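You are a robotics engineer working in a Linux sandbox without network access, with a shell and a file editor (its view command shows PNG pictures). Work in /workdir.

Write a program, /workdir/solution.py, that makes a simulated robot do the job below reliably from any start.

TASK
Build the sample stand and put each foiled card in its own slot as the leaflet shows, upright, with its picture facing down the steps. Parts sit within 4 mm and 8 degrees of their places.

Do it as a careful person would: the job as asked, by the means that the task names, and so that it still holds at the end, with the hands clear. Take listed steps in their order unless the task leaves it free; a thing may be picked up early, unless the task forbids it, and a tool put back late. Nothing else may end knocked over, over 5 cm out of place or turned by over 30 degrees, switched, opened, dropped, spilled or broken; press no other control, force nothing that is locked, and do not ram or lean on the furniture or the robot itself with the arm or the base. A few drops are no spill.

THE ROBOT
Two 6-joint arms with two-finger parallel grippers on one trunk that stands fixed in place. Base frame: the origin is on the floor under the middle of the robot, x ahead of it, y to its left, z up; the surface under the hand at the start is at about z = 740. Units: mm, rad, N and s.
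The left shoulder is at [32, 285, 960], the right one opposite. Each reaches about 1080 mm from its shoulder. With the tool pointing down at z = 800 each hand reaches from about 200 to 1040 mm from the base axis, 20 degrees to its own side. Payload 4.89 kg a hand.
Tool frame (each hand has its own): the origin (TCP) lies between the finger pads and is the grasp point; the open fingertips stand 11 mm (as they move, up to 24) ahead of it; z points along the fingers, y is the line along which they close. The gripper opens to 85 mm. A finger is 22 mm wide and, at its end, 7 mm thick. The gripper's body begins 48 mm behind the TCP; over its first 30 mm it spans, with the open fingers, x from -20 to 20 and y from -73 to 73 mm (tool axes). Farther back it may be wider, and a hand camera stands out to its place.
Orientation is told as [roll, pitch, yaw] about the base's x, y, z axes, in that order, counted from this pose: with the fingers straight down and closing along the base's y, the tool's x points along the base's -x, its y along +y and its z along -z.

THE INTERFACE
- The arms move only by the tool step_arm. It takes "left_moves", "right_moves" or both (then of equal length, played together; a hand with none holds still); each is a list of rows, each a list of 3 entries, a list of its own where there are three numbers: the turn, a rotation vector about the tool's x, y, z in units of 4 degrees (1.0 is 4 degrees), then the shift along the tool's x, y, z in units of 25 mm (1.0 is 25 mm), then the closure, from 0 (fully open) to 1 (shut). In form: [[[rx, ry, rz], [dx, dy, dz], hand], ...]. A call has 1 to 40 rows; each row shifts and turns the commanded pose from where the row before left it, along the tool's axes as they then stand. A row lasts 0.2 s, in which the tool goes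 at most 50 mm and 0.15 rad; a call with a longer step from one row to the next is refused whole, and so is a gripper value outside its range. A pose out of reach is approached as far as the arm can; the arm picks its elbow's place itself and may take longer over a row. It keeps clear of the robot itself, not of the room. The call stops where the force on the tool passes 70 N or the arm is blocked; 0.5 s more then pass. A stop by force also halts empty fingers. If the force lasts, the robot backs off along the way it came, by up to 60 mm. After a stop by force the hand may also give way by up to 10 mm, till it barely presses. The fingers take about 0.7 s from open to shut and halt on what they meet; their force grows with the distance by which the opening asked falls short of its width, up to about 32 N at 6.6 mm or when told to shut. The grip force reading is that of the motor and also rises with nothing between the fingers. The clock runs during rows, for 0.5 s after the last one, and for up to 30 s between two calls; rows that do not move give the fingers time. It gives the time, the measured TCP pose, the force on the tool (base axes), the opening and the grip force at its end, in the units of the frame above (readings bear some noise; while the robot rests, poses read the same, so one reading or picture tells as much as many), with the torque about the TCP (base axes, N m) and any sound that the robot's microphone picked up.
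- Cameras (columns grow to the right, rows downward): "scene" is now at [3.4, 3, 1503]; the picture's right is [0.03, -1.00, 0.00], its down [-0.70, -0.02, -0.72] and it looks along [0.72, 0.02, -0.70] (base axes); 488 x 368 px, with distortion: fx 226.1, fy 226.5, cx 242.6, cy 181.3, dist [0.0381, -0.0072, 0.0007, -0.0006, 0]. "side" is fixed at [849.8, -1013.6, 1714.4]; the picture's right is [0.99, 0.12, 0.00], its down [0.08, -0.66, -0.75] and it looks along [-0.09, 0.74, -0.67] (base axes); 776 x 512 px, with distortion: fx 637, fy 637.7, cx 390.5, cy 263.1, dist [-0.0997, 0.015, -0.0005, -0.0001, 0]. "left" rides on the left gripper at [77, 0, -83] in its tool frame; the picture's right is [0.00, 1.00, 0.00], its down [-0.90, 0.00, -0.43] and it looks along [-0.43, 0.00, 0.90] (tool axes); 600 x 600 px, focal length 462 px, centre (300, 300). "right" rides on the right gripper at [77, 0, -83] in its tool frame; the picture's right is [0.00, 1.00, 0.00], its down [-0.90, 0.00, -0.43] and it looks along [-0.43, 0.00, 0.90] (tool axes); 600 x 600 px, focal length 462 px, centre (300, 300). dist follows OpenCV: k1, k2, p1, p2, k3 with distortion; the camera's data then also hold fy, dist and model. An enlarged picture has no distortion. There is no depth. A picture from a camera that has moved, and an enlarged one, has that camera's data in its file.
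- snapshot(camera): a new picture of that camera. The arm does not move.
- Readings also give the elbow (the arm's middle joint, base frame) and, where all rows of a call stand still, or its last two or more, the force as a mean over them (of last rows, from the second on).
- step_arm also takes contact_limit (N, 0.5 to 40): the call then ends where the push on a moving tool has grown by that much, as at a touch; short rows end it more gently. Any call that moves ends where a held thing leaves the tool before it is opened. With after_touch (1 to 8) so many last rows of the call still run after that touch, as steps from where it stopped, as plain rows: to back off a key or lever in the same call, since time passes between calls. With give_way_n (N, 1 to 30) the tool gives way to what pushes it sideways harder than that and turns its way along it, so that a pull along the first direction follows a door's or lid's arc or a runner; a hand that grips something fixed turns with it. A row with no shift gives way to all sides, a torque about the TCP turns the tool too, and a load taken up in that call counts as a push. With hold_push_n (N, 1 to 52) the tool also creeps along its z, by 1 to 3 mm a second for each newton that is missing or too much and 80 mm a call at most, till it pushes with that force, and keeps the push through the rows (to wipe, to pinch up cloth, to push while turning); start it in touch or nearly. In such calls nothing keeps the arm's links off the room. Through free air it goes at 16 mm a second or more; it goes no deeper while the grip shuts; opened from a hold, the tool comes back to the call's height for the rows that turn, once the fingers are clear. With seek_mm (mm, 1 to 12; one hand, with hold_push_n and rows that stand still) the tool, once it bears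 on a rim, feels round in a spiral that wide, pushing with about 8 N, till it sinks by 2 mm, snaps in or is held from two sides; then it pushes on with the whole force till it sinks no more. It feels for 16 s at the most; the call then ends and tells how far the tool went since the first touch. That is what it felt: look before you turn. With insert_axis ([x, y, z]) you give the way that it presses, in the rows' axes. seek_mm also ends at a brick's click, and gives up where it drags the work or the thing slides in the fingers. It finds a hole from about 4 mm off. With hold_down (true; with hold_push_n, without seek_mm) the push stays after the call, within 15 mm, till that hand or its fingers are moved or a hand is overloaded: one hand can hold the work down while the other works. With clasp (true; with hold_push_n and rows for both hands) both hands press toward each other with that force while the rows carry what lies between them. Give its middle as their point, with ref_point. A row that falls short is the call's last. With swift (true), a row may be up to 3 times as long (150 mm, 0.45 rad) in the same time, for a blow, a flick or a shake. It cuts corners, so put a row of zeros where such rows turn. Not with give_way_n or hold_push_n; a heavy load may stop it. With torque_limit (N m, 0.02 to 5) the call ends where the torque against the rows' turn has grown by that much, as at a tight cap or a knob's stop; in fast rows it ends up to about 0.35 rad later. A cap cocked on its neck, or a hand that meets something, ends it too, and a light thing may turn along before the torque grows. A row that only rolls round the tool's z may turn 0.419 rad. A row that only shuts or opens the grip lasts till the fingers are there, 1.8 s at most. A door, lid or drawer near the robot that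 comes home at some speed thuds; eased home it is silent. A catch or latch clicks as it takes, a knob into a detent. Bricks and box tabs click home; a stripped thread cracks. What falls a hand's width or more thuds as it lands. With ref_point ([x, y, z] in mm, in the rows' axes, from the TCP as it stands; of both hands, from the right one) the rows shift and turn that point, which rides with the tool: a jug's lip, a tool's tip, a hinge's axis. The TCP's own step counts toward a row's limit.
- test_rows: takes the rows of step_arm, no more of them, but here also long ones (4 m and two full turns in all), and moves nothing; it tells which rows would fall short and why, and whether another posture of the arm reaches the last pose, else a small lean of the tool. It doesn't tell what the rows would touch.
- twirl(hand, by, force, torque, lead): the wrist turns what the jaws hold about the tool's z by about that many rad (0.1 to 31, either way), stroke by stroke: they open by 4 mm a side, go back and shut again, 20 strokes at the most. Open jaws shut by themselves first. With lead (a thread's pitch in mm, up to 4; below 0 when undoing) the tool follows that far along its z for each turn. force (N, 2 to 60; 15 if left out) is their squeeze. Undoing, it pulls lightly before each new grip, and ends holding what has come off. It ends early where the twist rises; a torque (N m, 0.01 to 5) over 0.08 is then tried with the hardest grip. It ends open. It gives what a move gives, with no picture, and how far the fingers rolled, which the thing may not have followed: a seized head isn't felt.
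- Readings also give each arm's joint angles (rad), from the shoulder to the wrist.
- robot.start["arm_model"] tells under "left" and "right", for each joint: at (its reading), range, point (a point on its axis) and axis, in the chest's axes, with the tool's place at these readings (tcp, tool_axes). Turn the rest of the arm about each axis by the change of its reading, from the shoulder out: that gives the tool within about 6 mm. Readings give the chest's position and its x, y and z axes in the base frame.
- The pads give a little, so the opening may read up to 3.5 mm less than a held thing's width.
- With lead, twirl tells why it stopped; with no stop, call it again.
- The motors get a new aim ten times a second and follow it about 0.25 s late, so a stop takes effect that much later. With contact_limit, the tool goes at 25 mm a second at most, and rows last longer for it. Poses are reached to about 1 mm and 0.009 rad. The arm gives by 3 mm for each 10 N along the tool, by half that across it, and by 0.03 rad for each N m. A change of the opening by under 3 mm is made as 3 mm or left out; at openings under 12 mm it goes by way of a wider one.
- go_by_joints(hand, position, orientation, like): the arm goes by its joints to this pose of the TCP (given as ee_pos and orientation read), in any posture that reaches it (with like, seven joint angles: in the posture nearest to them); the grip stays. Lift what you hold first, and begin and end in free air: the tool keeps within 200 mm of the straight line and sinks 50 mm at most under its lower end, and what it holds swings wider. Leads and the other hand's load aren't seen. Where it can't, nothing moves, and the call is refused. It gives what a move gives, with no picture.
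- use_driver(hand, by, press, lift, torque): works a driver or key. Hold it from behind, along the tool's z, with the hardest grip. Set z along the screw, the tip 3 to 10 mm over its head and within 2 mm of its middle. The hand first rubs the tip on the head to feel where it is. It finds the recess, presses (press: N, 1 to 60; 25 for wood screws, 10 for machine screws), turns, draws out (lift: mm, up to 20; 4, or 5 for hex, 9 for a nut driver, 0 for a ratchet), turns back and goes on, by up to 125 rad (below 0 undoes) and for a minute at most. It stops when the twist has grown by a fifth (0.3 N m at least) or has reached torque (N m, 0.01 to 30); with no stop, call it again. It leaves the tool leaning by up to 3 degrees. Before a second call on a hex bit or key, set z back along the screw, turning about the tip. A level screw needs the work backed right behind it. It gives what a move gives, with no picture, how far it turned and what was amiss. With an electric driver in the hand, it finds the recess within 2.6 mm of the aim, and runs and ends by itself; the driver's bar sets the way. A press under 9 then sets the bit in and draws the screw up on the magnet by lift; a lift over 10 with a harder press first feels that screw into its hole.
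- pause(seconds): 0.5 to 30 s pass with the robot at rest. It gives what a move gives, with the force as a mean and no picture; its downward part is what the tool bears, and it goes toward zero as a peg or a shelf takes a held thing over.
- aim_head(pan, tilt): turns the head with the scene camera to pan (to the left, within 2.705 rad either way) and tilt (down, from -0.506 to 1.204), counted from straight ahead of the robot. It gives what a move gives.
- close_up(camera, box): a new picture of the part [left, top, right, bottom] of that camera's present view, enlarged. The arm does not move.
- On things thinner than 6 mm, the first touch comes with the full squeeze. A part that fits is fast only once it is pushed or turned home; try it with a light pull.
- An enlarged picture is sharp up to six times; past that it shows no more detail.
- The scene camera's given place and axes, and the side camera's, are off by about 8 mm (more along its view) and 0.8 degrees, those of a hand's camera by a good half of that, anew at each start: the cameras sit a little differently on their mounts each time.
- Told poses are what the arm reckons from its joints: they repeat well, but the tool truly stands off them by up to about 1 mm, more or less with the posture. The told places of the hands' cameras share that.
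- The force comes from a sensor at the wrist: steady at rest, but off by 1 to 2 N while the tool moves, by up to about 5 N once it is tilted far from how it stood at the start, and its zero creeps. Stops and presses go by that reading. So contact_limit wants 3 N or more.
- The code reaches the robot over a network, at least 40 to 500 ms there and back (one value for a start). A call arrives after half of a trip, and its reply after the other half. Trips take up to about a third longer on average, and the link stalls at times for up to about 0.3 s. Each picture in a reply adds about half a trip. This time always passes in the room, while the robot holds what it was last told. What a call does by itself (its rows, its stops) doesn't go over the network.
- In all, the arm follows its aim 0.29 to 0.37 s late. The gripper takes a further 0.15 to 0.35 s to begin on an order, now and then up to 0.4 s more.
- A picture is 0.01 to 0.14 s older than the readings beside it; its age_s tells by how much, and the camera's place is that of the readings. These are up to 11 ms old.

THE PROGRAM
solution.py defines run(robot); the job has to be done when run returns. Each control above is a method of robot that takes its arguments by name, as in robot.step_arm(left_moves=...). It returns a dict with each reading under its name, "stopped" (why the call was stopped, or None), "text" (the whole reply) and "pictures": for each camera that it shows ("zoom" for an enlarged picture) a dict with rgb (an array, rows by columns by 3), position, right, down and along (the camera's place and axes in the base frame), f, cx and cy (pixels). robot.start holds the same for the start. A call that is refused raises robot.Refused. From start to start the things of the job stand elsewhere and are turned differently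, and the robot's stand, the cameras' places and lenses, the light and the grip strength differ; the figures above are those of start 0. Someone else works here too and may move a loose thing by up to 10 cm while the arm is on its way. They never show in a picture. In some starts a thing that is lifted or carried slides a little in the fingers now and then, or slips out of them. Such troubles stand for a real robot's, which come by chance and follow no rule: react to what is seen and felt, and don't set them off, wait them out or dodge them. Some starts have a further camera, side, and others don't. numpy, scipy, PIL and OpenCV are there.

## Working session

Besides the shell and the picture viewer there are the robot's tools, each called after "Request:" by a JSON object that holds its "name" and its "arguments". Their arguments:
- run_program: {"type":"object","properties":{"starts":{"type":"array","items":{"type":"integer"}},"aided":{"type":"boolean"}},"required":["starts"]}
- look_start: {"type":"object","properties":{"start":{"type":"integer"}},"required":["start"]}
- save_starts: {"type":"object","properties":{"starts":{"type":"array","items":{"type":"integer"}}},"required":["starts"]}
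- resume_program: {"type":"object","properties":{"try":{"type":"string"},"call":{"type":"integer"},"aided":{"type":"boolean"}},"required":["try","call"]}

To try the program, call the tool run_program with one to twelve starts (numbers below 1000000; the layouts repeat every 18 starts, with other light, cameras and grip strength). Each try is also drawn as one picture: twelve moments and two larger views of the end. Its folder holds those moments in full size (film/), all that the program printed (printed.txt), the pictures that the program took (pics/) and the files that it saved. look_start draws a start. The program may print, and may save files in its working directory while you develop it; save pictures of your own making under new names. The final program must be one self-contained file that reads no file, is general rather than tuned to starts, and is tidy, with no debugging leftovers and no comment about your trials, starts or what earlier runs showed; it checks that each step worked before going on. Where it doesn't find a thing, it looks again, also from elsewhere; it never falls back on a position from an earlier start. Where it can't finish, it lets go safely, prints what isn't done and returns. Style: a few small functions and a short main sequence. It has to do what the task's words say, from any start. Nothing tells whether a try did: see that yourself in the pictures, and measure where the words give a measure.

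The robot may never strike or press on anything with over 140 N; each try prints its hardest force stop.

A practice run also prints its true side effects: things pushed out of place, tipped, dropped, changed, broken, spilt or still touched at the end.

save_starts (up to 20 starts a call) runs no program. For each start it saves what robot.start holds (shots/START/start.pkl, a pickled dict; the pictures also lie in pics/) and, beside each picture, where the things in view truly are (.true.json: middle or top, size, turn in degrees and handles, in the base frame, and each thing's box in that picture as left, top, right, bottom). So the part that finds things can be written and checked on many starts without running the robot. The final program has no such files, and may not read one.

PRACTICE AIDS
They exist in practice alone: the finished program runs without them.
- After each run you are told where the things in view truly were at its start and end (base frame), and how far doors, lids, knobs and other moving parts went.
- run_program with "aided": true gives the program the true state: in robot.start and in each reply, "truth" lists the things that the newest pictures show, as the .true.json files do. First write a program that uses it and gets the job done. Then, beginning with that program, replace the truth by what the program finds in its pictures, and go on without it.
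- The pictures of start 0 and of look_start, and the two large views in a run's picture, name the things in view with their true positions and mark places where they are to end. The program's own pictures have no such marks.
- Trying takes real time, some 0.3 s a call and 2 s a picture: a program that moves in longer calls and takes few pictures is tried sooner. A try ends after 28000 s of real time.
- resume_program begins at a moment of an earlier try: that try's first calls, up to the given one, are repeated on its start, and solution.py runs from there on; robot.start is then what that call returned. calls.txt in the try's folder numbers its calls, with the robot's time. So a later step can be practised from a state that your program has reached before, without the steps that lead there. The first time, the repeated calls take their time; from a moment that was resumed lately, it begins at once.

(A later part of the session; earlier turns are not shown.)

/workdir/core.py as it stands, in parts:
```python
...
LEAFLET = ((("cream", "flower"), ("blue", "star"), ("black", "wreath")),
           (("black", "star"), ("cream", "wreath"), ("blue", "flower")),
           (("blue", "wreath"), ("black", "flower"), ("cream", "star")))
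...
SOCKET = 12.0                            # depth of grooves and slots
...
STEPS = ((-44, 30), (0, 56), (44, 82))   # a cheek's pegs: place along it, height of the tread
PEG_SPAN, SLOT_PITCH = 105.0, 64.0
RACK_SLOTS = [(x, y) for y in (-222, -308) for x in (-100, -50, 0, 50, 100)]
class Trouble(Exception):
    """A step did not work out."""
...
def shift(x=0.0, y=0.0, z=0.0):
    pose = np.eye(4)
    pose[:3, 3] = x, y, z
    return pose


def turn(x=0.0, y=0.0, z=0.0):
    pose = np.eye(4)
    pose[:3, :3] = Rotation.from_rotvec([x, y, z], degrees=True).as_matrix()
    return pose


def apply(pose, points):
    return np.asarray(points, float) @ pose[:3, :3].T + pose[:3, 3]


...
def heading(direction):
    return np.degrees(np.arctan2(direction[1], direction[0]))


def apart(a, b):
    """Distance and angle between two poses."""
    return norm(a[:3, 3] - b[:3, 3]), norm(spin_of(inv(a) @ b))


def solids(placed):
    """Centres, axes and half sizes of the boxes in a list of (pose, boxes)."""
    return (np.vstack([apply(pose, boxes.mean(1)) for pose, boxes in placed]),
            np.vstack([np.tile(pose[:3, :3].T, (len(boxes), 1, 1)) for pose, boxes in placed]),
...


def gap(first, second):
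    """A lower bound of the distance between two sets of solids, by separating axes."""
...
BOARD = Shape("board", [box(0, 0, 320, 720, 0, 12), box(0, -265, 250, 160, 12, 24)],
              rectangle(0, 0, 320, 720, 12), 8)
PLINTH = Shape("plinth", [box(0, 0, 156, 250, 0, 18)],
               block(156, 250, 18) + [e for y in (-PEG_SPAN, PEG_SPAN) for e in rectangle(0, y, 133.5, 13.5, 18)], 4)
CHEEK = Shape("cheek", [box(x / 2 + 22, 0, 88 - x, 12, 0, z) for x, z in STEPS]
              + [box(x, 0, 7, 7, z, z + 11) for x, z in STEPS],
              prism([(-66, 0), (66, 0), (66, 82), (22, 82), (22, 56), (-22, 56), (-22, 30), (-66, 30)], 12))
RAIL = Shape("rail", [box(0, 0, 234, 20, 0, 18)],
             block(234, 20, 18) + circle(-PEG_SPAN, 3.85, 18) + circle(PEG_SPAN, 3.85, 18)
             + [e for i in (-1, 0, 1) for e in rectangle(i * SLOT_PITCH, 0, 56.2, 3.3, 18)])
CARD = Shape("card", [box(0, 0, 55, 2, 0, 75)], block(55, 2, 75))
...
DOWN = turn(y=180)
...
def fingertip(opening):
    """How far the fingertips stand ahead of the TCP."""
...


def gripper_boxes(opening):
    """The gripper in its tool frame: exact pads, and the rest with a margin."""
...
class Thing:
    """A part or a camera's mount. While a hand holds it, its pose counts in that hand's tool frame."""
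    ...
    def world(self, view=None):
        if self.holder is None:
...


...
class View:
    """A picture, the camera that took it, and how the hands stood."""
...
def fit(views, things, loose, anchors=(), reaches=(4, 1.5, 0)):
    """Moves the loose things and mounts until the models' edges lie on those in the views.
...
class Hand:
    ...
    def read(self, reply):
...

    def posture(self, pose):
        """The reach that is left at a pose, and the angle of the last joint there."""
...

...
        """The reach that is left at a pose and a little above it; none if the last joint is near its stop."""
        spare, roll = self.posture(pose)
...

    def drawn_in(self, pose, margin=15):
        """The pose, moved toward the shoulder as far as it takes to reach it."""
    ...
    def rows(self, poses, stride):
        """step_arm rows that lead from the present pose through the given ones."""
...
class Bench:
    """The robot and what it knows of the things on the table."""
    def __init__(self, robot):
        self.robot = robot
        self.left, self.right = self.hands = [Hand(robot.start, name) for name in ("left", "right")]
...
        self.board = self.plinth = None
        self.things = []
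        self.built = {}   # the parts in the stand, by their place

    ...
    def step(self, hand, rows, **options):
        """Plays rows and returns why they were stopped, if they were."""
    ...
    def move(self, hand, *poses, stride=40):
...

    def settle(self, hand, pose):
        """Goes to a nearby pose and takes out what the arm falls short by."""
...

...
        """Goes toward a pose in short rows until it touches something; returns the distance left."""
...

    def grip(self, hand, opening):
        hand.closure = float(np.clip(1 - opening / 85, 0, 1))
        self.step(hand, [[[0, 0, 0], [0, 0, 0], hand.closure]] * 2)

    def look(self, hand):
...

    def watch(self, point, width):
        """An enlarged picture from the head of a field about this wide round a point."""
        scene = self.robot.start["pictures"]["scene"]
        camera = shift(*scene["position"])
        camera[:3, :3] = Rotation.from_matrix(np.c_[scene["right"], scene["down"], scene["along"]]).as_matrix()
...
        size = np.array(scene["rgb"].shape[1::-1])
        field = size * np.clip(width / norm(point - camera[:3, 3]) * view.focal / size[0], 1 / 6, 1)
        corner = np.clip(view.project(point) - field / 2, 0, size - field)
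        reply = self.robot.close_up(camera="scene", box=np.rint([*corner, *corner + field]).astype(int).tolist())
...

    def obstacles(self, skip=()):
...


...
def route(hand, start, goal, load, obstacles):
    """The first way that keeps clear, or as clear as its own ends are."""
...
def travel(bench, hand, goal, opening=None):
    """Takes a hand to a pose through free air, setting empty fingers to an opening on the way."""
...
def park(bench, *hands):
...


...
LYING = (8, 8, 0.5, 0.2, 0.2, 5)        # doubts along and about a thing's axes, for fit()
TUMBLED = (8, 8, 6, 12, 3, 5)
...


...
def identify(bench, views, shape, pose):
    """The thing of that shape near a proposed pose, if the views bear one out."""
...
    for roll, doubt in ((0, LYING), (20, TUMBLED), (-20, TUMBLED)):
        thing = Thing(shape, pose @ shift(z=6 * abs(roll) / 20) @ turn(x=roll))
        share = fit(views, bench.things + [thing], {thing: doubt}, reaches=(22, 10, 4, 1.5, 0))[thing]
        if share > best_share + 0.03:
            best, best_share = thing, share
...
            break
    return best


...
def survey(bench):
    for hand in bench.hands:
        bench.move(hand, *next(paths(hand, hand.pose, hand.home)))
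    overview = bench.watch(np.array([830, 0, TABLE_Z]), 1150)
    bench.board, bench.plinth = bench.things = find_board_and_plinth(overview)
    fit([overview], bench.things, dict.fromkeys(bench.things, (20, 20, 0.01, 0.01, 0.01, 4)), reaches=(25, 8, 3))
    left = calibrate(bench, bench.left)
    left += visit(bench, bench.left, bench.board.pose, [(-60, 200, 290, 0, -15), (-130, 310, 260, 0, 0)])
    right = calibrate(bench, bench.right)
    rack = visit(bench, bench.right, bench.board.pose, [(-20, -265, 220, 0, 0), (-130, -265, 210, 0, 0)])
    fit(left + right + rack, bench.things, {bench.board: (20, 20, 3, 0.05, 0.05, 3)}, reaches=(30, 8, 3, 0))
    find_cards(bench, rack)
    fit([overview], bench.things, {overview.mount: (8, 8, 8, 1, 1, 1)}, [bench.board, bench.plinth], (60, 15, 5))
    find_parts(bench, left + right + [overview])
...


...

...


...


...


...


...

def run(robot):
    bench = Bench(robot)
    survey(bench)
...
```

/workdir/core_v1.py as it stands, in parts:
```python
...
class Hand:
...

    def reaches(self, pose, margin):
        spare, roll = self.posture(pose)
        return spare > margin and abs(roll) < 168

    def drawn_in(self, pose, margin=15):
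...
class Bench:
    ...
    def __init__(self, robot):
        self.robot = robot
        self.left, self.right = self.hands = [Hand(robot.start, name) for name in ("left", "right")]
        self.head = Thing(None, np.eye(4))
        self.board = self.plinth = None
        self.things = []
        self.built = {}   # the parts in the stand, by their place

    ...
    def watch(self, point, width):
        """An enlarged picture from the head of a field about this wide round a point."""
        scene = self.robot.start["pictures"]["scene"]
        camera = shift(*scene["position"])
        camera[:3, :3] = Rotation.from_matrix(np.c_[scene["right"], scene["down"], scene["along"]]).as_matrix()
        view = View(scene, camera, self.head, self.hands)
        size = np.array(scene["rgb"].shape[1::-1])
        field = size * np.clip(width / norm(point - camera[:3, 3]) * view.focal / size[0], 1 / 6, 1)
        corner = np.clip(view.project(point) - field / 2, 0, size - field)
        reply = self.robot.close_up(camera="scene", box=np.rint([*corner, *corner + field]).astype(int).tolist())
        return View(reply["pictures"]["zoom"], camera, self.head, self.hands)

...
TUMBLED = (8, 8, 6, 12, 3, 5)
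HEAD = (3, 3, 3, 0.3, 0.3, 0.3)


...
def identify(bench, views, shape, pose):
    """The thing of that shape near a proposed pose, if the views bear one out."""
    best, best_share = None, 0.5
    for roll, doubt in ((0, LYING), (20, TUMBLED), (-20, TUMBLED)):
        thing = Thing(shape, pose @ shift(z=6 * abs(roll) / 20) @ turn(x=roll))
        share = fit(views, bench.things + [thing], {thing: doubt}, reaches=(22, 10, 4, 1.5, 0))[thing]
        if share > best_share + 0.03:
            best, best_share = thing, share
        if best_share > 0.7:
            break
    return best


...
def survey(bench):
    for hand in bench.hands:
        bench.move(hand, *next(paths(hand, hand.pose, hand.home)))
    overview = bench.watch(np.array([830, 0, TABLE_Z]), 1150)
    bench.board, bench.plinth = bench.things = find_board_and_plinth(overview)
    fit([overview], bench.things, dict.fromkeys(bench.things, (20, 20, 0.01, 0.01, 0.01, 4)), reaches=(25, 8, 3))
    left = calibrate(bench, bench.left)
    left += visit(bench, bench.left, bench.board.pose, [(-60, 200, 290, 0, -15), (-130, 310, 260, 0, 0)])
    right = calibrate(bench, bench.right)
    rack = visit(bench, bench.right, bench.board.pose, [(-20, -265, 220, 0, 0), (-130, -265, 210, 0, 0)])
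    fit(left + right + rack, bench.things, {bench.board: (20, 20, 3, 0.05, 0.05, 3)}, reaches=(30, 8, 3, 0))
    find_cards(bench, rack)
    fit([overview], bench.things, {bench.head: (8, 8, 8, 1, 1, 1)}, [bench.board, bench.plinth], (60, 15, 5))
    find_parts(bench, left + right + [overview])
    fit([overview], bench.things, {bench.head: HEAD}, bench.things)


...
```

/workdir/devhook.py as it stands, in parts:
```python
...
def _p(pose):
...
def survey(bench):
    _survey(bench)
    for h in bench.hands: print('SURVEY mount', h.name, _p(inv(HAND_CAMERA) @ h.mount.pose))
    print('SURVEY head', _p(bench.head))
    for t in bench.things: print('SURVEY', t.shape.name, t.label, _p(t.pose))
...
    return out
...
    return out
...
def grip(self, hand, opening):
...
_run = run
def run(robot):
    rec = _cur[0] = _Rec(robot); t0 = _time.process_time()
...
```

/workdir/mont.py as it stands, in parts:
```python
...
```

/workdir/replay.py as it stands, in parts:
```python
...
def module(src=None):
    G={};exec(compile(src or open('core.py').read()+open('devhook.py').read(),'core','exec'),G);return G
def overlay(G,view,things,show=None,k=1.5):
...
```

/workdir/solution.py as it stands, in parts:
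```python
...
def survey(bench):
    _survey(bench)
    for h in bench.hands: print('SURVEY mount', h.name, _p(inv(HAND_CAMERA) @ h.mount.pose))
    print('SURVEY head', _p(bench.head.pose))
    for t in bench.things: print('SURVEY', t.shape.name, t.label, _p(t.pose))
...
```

View /workdir/pics/m.png

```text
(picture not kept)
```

```bash
cd /workdir && cp core.py core_v1.py && python3 - <<'EOF'
s=open('core.py').read()

# head views carry their own copy of the mount
s=s.replace("""        view = View(scene, camera, self.head, self.hands)
        size =""","""        view = View(scene, camera, Thing(None, self.head), self.hands)
        size =""")
s=s.replace("""        return View(reply["pictures"]["zoom"], camera, self.head, self.hands)""","""        return View(reply["pictures"]["zoom"], camera, view.mount, self.hands)""")
s=s.replace("        self.head = Thing(None, np.eye(4))\n","        self.head = np.eye(4)   # how the head's camera stands off its told pose\n")
s=s.replace("{bench.head: (8, 8, 8, 1, 1, 1)}","{overview.mount: (8, 8, 8, 1, 1, 1)}")
s=s.replace("""    fit([overview], bench.things, {bench.head: HEAD}, bench.things)
""","""    fit([overview], bench.things, {overview.mount: (3, 3, 3, 0.3, 0.3, 0.3)}, bench.things)
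    bench.head = overview.mount.pose
""")
s=s.replace("HEAD = (3, 3, 3, 0.3, 0.3, 0.3)\n","""STANDING = (1.5, 1.5, 0.5, 0.4, 0.3, 0.5)
HELD = (3, 0.3, 1.5, 0.3, 3, 0.3)
HEAD = (0.5, 0.5, 0.5, 0.15, 0.15, 0.05)
""")
s=s.replace("best, best_share = None, 0.5","best, best_share = None, 0.55").replace("if best_share > 0.7:","if best_share > 0.75:")
s=s.replace("""    def grip(self, hand, opening):""","""    def feel(self, hand, pose, stride):
        \"\"\"Goes toward a pose in short rows until it touches something; returns the distance left.\"\"\"
        self.step(hand, hand.rows([pose], stride), contact_limit=3.5)
        return apart(hand.pose, pose)[0]

    def grip(self, hand, opening):""")
a=s.index("def run(robot):")
s=s[:a]+'''# ---------------------------------------------------------------- choosing a grip

# For each shape: the places along it to hold it by, and the lowest that the fingers may reach.
HOLDS = {CHEEK: ((10,), 24), RAIL: ((0, 30, -30, 60, -60), 3), CARD: ((0,), 50)}


def holds(shape):
    """Tool poses in a shape's frame that hold it by its flat sides, each with how awkward it is."""
    places, lowest = HOLDS[shape]
    for x, lean, yaw in itertools.product(places, np.arange(-45, 46, 7.5), (0, 180)):
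        tips = shift(x, 0, lowest + 10 * abs(np.sin(np.radians(lean))))
        yield (abs(x - places[0]) / 3 + max(lean, -2 * lean) / 3,
               tips @ turn(z=yaw) @ turn(y=-lean) @ DOWN @ shift(z=-fingertip(shape.size[1])))


def resting(part):
    """The poses that a part may be gripped as: a rail may be reversed, and rolls square in the closing fingers."""
    if part.shape is not RAIL:
        return [(0, part.pose)]
    return [(abs(roll), part.pose @ turn(z=yaw) @ shift(z=9) @ turn(x=roll) @ shift(z=abs(roll) / 7 - 9))
            for yaw in (0, 180) for roll in (0, 10, -10, 20, -20, 30, -30)]


def opening_for(part, tool):
    """An opening of the fingers that clears the part when the tool is at this pose."""
    return max(14, part.shape.size[1:] @ abs(tool[:3, 1] @ part.pose[:3, 1:3]) + 10)


def plan(bench, part, goal):
    """The hand and the hold that take a part to a goal with reach and room to spare, and the tool's pose at the pick."""
    options = []
    for hand, (cost, hold) in itertools.product(bench.hands, holds(part.shape)):
        at_goal = hand.spare(goal @ hold)
        for extra, pose in resting(part) if at_goal > 5 else ():
            spare = min(at_goal, hand.spare(pose @ hold))
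            if spare > 5:
                options.append((cost + extra + max(0, 40 - spare) ** 2 / 30, hand, hold, pose @ hold))
    others = bench.obstacles(skip=[part])
    for _, hand, hold, tool in sorted(options, key=lambda option: option[0]):
        gripper = gripper_boxes(opening_for(part, tool))
        load = [(np.eye(4), gripper_boxes(part.shape.size[1])), (inv(hold), part.shape.boxes)]
        if (all(gap(solids([(pose, gripper)]), others) > 1 for pose in (tool, goal @ hold))
                and gap(solids([(hold, gripper)]), solids([(np.eye(4), part.shape.boxes)])) > 2
                and route(hand, shift(z=LIFT) @ tool, shift(z=LIFT) @ goal @ hold, load, others)):
            return hand, hold, tool
    raise Trouble(f"no hand can take the {part.shape.name} to its place")


# ---------------------------------------------------------------- picking and placing

def pick(bench, hand, part, hold, tool):
    """Looks at a part from above, grips it and lifts it."""
    park(bench, *(other for other in bench.hands if other is not hand))
    relative, opening = inv(part.pose) @ tool, opening_for(part, tool)
    travel(bench, hand, hand.drawn_in(shift(z=60) @ tool, 5), opening)
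    if fit([bench.look(hand)], bench.things, {part: LYING}, reaches=(8, 3, 1.5, 0))[part] < 0.5:
        raise Trouble(f"the {part.shape.name} is not where it was")
    tool = part.pose @ relative
    height = part.shape.size[2] - HOLDS[part.shape][1] + 6
    bench.move(hand, shift(z=height) @ tool, stride=15)
    bench.settle(hand, shift(z=height) @ tool)
    if bench.feel(hand, tool, 3) > 3:
        raise Trouble(f"the fingers met something beside the {part.shape.name}")
    bench.grip(hand, 0)
    if not -3.5 < hand.opening - part.shape.size[1] < 2:
        raise Trouble(f"the {part.shape.name} is not in the grip")
    error = inv(hold) @ inv(tool) @ hand.pose @ hold
    part.pose, part.holder = inv(hold) @ shift(*-error[:3, 3] * (1, 0, 1)), hand
    part.pivot = apply(hold, (0, 0, 14))
    bench.move(hand, shift(z=LIFT) @ hand.pose, stride=8)


def supports(bench, place):
    """The things that the part at a place goes into."""
    shape, index = place[:2]
    if shape is CHEEK:
        return [bench.plinth]
    return [bench.built[CHEEK, side] for side in (1, -1)] if shape is RAIL else [bench.built[RAIL, index]]


def seat(bench, place):
    """The pose of the part at a place, from where its supports were last seen."""
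    (shape, index), under = place[:2], [thing.pose for thing in supports(bench, place)]
    if shape is CHEEK:
        return under[0] @ shift(0, index * PEG_SPAN, 18 - SOCKET)
    if shape is CARD:
        return under[0] @ shift((1 - place[2]) * SLOT_PITCH, 0, 18 - SOCKET)
    left, right = (apply(pose, (STEPS[index][0], 0, STEPS[index][1])) for pose in under)
    return shift(*(left + right) / 2) @ turn(z=heading(left - right))


def upright(pose):
    return shift(*pose[:3, 3]) @ turn(z=heading(pose[:2, 0]))


def align(bench, hand, part, place):
    """Measures the held part against its supports, first from a step back and then from just above them."""
    def tool(height):
        return shift(z=SOCKET + height) @ upright(seat(bench, place)) @ inv(part.pose)

    loose = {part: HELD, **dict.fromkeys(supports(bench, place), STANDING)}
    back = tool(0)[:2, 0] / norm(tool(0)[:2, 0])
    travel(bench, hand, hand.drawn_in(shift(*45 * back) @ tool(45), 5))
    views = [bench.look(hand)]
    fit(views, bench.things, loose, reaches=(8, 3, 1.5, 0))
    travel(bench, hand, tool(20))
    bench.settle(hand, tool(4))
    views += [bench.look(hand), bench.watch(part.world()[:3, 3], 330)]
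    fit(views, bench.things, {**loose, views[-1].mount: HEAD}, reaches=(3, 1.5, 0))
    bench.settle(hand, tool(2.5))


def insert(bench, hand, part, place):
    """Lowers the held part into its place; where it lands on the rim, lifts it and measures again."""
    for attempt in range(4):
        align(bench, hand, part, place)
        above = hand.pose
        if bench.feel(hand, shift(z=-6) @ above, 0.5) < 1 and bench.feel(hand, shift(z=-SOCKET - 4) @ above, 0.8) < 4:
            return
        bench.move(hand, shift(z=20) @ above, stride=5)
    raise Trouble(f"the {part.shape.name} does not go into its place")


def let_go(bench, hand, part):
    part.pose, part.holder, part.pivot = part.world(), None, np.zeros(3)
    bench.grip(hand, opening_for(part, hand.pose))
    bench.move(hand, hand.drawn_in(shift(z=65) @ hand.pose, 5), stride=12)


def fill(bench, place):
    """Takes the right part to a place."""
    parts = [t for t in bench.loose(place[0]) if t.shape is not CARD or t.label == LEAFLET[place[1]][place[2]]]
    part = min(parts, key=lambda t: t.pose[0, 3])
    hand, hold, tool = plan(bench, part, upright(seat(bench, place)))
    pick(bench, hand, part, hold, tool)
    insert(bench, hand, part, place)
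    let_go(bench, hand, part)
    bench.built[place] = part
    fit([bench.look(hand)], bench.things, dict.fromkeys([part] + supports(bench, place), STANDING))


PLACES = ([(CHEEK, side) for side in (-1, 1)] + [(RAIL, step) for step in range(3)]
          + [(CARD, step, slot) for step in range(3) for slot in range(3)])


def run(robot):
    bench = Bench(robot)
    survey(bench)
    for place in PLACES:
        fill(bench, place)
    park(bench, *bench.hands)
'''
s=s.replace("""    def reaches(self, pose, margin):
        spare, roll = self.posture(pose)
        return spare > margin and abs(roll) < 168
""","""    def spare(self, pose):
        \"\"\"The reach that is left at a pose and a little above it; none if the last joint is near its stop.\"\"\"
        spare, roll = self.posture(pose)
        return min(spare, self.posture(shift(z=LIFT) @ pose)[0]) if abs(roll) < 165 else 0
""")
s=s.replace("STEPS = ((-44","LIFT = 35.0                              # takes a part clear of its socket\nSTEPS = ((-44")
open('core.py','w').write(s)
d=open('devhook.py').read()
d=d.replace("_p(bench.head.pose)","_p(bench.head)")
d=d.replace("_run = run\n",'''_plan = plan
def plan(bench, part, goal, *a, **k):
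    out = _plan(bench, part, goal, *a, **k); hand, hold, tool = out[:3]
    print('PLAN', part.shape.name, part.label, part.pose[:3, 3], hand.name, 'tool z', tool[:3, 2], 'x', tool[:3, 0], 'hold', hold[:3, 3], 'spare %.0f %.0f' % (hand.spare(tool), hand.spare(goal @ hold)))
    return out
_feel = Bench.feel
def feel(self, hand, pose, *a, **k):
    z0 = hand.pose[:3, 3]; out = _feel(self, hand, pose, *a, **k); r = _cur[0].log[-1][2]
    print('   #%d feel went %s left %.2f F %s T %s' % (len(_cur[0].log) - 1, hand.pose[:3, 3] - z0, out, r[hand.name + '_contact_force'], r[hand.name + '_torque']))
    return out
Bench.feel = feel
_grip = Bench.grip
def grip(self, hand, opening):
    _grip(self, hand, opening); r = _cur[0].log[-1][2]
    print('   #%d grip %.0f -> %.1f  %.1f N  F %s' % (len(_cur[0].log) - 1, opening, hand.opening, r[hand.name + '_gripper_force'], r[hand.name + '_contact_force']))
Bench.grip = grip
_run = run
''')
open('devhook.py','w').write(d)
EOF
cat > tplan.py <<'EOF'
"""plans the whole job on the true layouts, without the robot"""
from replay import *
import json,time
G=module();globals().update(G)
for i in map(int,sys.argv[1:]):
    st=pickle.load(open(f'shots/{i}/start.pkl','rb'))
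    th={(t['name'],tuple(t['centre'])):t for f in glob.glob(f'shots/{i}/pics/*.true.json') for t in json.load(open(f))['things']}
    class R: start=st
    b=Bench(R)
    ch=sorted(k[1] for k in th if 'cheek' in k[0]);B=shift(ch[0][0]+83,ch[0][1]-330,740)
    b.board=Thing(BOARD,B);b.plinth=Thing(PLINTH,B@shift(10,-20,12));b.things=[b.board,b.plinth]+[Thing(CHEEK,shift(*c[:2],752)) for c in ch]
    for k,t in th.items():
        if 'rail' in k[0]: b.things.append(Thing(RAIL,shift(*k[1][:2],752)@turn(z=t['yaw']) if t['tilt']<5 else shift(973,140.1,748.5)@turn(z=-83.56)@turn(y=2.36)@turn(x=-19)))
    labs=[('black','wreath'),('black','flower'),('blue','wreath'),('blue','star'),('cream','wreath'),('blue','flower'),('cream','flower'),('black','star'),('cream','star')]
    for (x,y),l in zip(RACK_SLOTS,labs):
        c=Thing(CARD,B@shift(x,y,12)@turn(z=90));c.label=l;b.things.append(c)
    out=[];t0=time.time()
    for place in PLACES:
        parts=[t for t in b.loose(place[0]) if t.shape is not CARD or t.label==LEAFLET[place[1]][place[2]]]
        part=min(parts,key=lambda t:t.pose[0,3]);goal=upright(seat(b,place))
        try:
            hand,hold,tool=_plan(b,part,goal)
            lean=np.degrees(np.arcsin(-hold[2,0]));cross=np.degrees(np.arcsin(abs(tool[2,1])))
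            out.append('%s%+.0f%s%s(%d)'%(hand.name[0],lean,'x%.0f'%cross if cross>1 else '','@%.0f'%apply(hold,(0,0,24))[0] if part.shape is RAIL else '',min(hand.spare(tool),hand.spare(goal@hold))))
        except Trouble: out.append('FAIL')
        part.pose=goal;b.built[place]=part
    print(i,B[:2,3],' '.join(out),'%.0fs'%(time.time()-t0))
EOF
python3 tplan.py $(seq 0 17)
```

```text
0 [803. -25.] l+23(44) l+0(72) l+0@0(67) l+8@-0(43) r+23@0(66) r+0(69) r+0(100) r+0(127) r+8(43) r+0(52) r+0(81) r+23(31) r+15(39) r+0(34) 2s
1 [803.  25.] l+15(50) l+0(78) l+0@0(93) l+0@0(50) l+15@-0(38) r+0(42) r+0(76) r+0(107) r+15(38) r+0(32) r+0(61) r+38(44) r+23(36) r+15(44) 2s
2 [853. -25.] l+38(44) l+8(59) l+8@-0(43) l+23@-0(33) r+30@0(31) r+8(45) r+0(52) r+0(82) r+23(32) r+38(25) r+0(36) r+45(26) r+38(31) r+30(34) 2s
3 [803. -25.] l+23(44) l+0(72) l+0@0(67) l+8@-0(43) r+23@0(37) r+0(69) r+0(100) r+0(128) r+8(44) r+0(52) r+0(81) r+23(31) r+15(39) r+0(34) 2s
4 [803.  75.] l+8(50) l+0(81) l+0@0(117) l+0@0(73) l+23@-0(69) r+8(35) r+0(50) l+0(55) r+23(33) r+15(45) r+0(39) l-22(40) l+15(42) r+23(41) 2s
5 [803. -25.] l+23(44) l+0(72) l+0@0(67) l+8@-0(43) l+23@-0(34) r+0(69) r+0(100) r+0(128) r+8(43) r+0(52) r+0(81) r+23(31) r+15(39) r+0(34) 2s
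6 [803. -75.] r+23(36) l+0(50) l+0@0(38) r+8@0(54) r+23@0(51) r+0(94) r+0(110) r+0(146) r+0(49) r+0(60) r+0(98) r+15(34) r+8(42) r+0(50) 2s
7 [803. -25.] l+23(44) l+0(72) l+0@0(66) l+8@-0(43) r+23@0(66) r+0(69) r+0(100) r+0(127) r+8(43) r+0(52) r+0(81) r+23(31) r+15(39) r+0(34) 2s
8 [803. -25.] l+23(44) l+0(72) l+0@0(66) l+8@-0(43) l+45@-0(27) r+0(69) r+0(100) r+0(128) r+8(43) r+0(52) r+0(81) r+23(31) r+15(39) r+0(34) 2s
9 [803. -25.] l+23(44) l+0(73) l+0@0(67) l+8@-0(44) r+23@0(66) r+0(69) r+0(101) r+0(128) r+8(44) r+0(52) r+0(81) r+23(32) r+15(39) r+0(34) 2s
10 [853. -75.] r+38(37) l+8(38) r+0@0(89) l+38@-0(41) r+30@0(43) r+0(51) r+0(61) r+0(100) r+15(36) r+23(21) r+0(52) r+45(39) r+30(31) r+23(33) 2s
11 [803.  25.] l+15(50) l+0(78) l+0@0(93) l+0@0(50) r+38@30(5) r+0(42) r+0(76) r+0(107) r+15(38) r+0(32) r+0(61) r+38(44) r+23(36) r+15(44) 2s
12 [853. -75.] r+38(37) l+8(38) l+15@-0(36) r+23@0(32) r+23@0(33) r+0(51) r+0(61) r+0(100) r+15(36) r+23(21) r+0(52) r+45(39) r+30(31) r+23(33) 2s
13 [853. -25.] l+38(44) l+8(59) l+8@-0(43) r+23@0(35) r+38@0(32) r+8(45) r+0(52) r+0(82) r+23(32) r+38(25) r+0(36) r+45(26) r+38(31) r+30(33) 2s
14 [853. -25.] l+38(45) l+8(59) r+0@0(68) l+23@-0(33) FAIL r+8(45) r+0(52) r+0(83) r+23(32) r+38(25) r+0(36) r+45(27) r+38(31) r+30(34) 2s
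15 [803. -75.] r+23(36) l+0(50) l+0@0(38) r+15@0(47) r+23@0(80) r+0(94) r+0(109) r+0(146) r+0(49) r+0(60) r+0(98) r+15(34) r+8(42) r+0(50) 2s
16 [803. -25.] l+23(44) l+0(72) l+0@0(67) l+8@-0(43) r+23@0(66) r+0(69) r+0(100) r+0(128) r+8(43) r+0(52) r+0(81) r+23(31) r+15(39) r+0(34) 2s
17 [803. -25.] l+23(44) l+0(72) l+0@0(66) l+8@-0(43) r+23@0(37) r+0(69) r+0(100) r+0(127) r+8(43) r+0(52) r+0(81) r+23(31) r+15(39) r+0(34) 2s
```

```bash
cd /workdir && cat core.py devhook.py > solution.py && python3 -c "import solution"
```

```text
(no output)
```

Request:
{"name": "run_program", "arguments": {"starts": [9]}}

```text
start 9: the program ran to its end; ended at 771 s after 464 calls; force stops 0; side effects: none; picture: runs/006_start9/film.png
truly, at the start (base frame, mm): stepped cheek middle [720.0, 305.0, 798.0], turned -90.0 degrees; stepped cheek middle [886.0, 305.0, 798.0], turned -90.0 degrees; card rail middle [803.0, 240.0, 761.0], turned 0.0 degrees; flower sample middle [753.0, -333.0, 789.0], turned -90.0 degrees; star sample middle [853.0, -247.0, 789.0], turned -90.0 degrees; wreath sample middle [703.0, -247.0, 789.0], turned -90.0 degrees; card rail middle [803.0, 185.0, 761.0], turned 0.0 degrees; star sample middle [803.0, -333.0, 789.0], turned -90.0 degrees; wreath sample middle [903.0, -247.0, 789.0], turned -90.0 degrees; flower sample middle [703.0, -333.0, 789.0], turned -90.0 degrees; card rail middle [803.0, 130.0, 761.0], turned 0.0 degrees; wreath sample middle [803.0, -247.0, 789.0], turned -90.0 degrees; flower sample middle [753.0, -247.0, 789.0], turned -90.0 degrees; star sample middle [853.0, -333.0, 789.0], turned -90.0 degrees
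truly, at the end (base frame, mm): stepped cheek middle [813.0, -150.0, 806.0], turned -90.0 degrees; stepped cheek middle [813.0, 60.0, 806.0], turned -90.0 degrees; card rail middle [768.0, -46.0, 799.0], turned 90.0 degrees; flower sample middle [768.0, 18.0, 833.0], turned -90.0 degrees; star sample middle [768.0, -45.0, 833.0], turned -89.0 degrees; wreath sample middle [770.0, -110.0, 833.0], turned -90.0 degrees; card rail middle [856.0, -45.0, 851.0], turned 90.0 degrees; star sample middle [813.0, 19.0, 859.0], turned -90.0 degrees; wreath sample middle [813.0, -45.0, 859.0], turned -90.0 degrees; flower sample middle [812.0, -109.0, 859.0], turned -90.0 degrees; card rail middle [813.0, -45.0, 825.0], turned -90.0 degrees; wreath sample middle [857.0, 18.0, 885.0], turned -89.0 degrees; flower sample middle [856.0, -45.0, 885.0], turned -89.0 degrees; star sample middle [858.0, -110.0, 885.0], turned -90.0 degrees; folded blue t-shirt middle [824.0, 475.0, 771.0], turned -89.0 degrees; folded blue t-shirt middle [823.0, 466.0, 750.0], turned -91.0 degrees
7 F [-0.5, -1.1, 1.7] T [0.18, -0.06, 0.0]
   #405 grip 14 -> 13.9  0.0 N  F [-0.5, -0.6, 0.2]
   #407 fit(1 views) card 0.58 d=-0.34 -1.86 0.00 0.60 -0.05 -0.39 | rail 0.96 d=-0.08 -0.10 -0.04 -0.00 0.02 0.05
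PLAN card ('black', 'flower') [ 752.69 -246.7   751.78] right tool z [-0.    0.26 -0.97] x [ 0.   -0.97 -0.26] hold [-6.16  0.   75.59] spare 213 40
   #409 fit(1 views) card 0.81 d=-0.49 0.19 0.08 -0.00 -0.01 0.13
   #415 feel went [ -0.1  -0.3 -30.3] left 0.52 F [-0.2, -0.1, -0.1] T [0.01, -0.02, 0.0]
   #416 grip 0 -> 2.3  28.1 N  F [0.2, -0.4, 0.1]
   #419 fit(1 views) card* 0.86 d=-1.15 -0.31 1.48 0.20 -0.66 -0.23 | rail 0.98 d=0.01 0.40 0.19 -0.02 0.02 0.04
   #426 fit(3 views) card* 0.89 d=0.53 -0.11 -0.66 0.03 0.37 -0.17 | rail 0.93 d=-0.00 -0.27 -0.01 0.00 0.02 -0.08 | cam 0.00 d=0.04 -0.00 -0.09 0.03 0.07 0.01
   #431 feel went [ 0.2 -0.3 -5.1] left 0.97 F [-0.4, 0.1, -0.3] T [-0.01, -0.05, 0.0]
   #432 STOP stopped in row 13 (right hand): the force on the tool changed by as much as was asked; the commanded pose now lies on the row's line, as far along as the tool got
   #432 feel went [ 0.2  0.  -8.3] left 2.65 F [-0.6, -0.4, 0.9] T [0.05, -0.07, 0.0]
   #433 grip 14 -> 13.9  0.0 N  F [-0.3, -0.7, 0.2]
   #435 fit(1 views) card 0.97 d=0.11 -0.09 0.08 0.10 -0.01 0.13 | rail 0.95 d=0.17 0.06 0.01 -0.00 -0.01 0.06
PLAN card ('cream', 'star') [ 853.01 -332.87  751.06] right tool z [-0.01  0.   -1.  ] x [-0. -1. -0.] hold [-0.    0.   73.82] spare 114 35
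   #437 fit(1 views) card 0.81 d=0.30 0.73 0.08 0.01 -0.00 0.58
   #443 feel went [ -0.2  -1.8 -30.8] left 1.22 F [-0.4, 0.0, 0.4] T [0.01, -0.05, 0.0]
   #444 grip 0 -> 2.3  27.8 N  F [-0.7, -0.1, 0.3]
   #447 fit(1 views) card* 0.65 d=-0.08 -0.14 1.40 0.13 0.40 0.06 | rail 0.94 d=0.31 0.16 0.13 -0.01 0.03 -0.08
   #454 fit(3 views) card* 0.84 d=-0.07 -0.09 0.13 -0.08 0.04 0.00 | rail 0.94 d=-0.11 -0.00 0.09 -0.00 -0.01 0.07 | cam 0.00 d=0.04 -0.01 -0.08 0.03 0.05 0.00
   #459 feel went [-0.3  0.3 -5.7] left 0.52 F [-0.9, 0.0, 0.1] T [0.04, -0.12, -0.01]
   #460 STOP stopped in row 13 (right hand): the force on the tool changed by as much as was asked; the commanded pose now lies on the row's line, as far along as the tool got
   #460 feel went [-0.1 -0.1 -8.8] left 1.57 F [-0.4, 0.1, 1.2] T [0.02, -0.07, -0.01]
   #461 grip 14 -> 13.9  0.1 N  F [-0.5, -0.1, 0.2]
   #463 fit(1 views) card 0.65 d=0.25 0.91 0.02 -0.19 0.01 -0.01 | rail 0.95 d=-0.43 -0.14 0.04 -0.02 0.06 -0.13
cpu 35.5 calls 465
```

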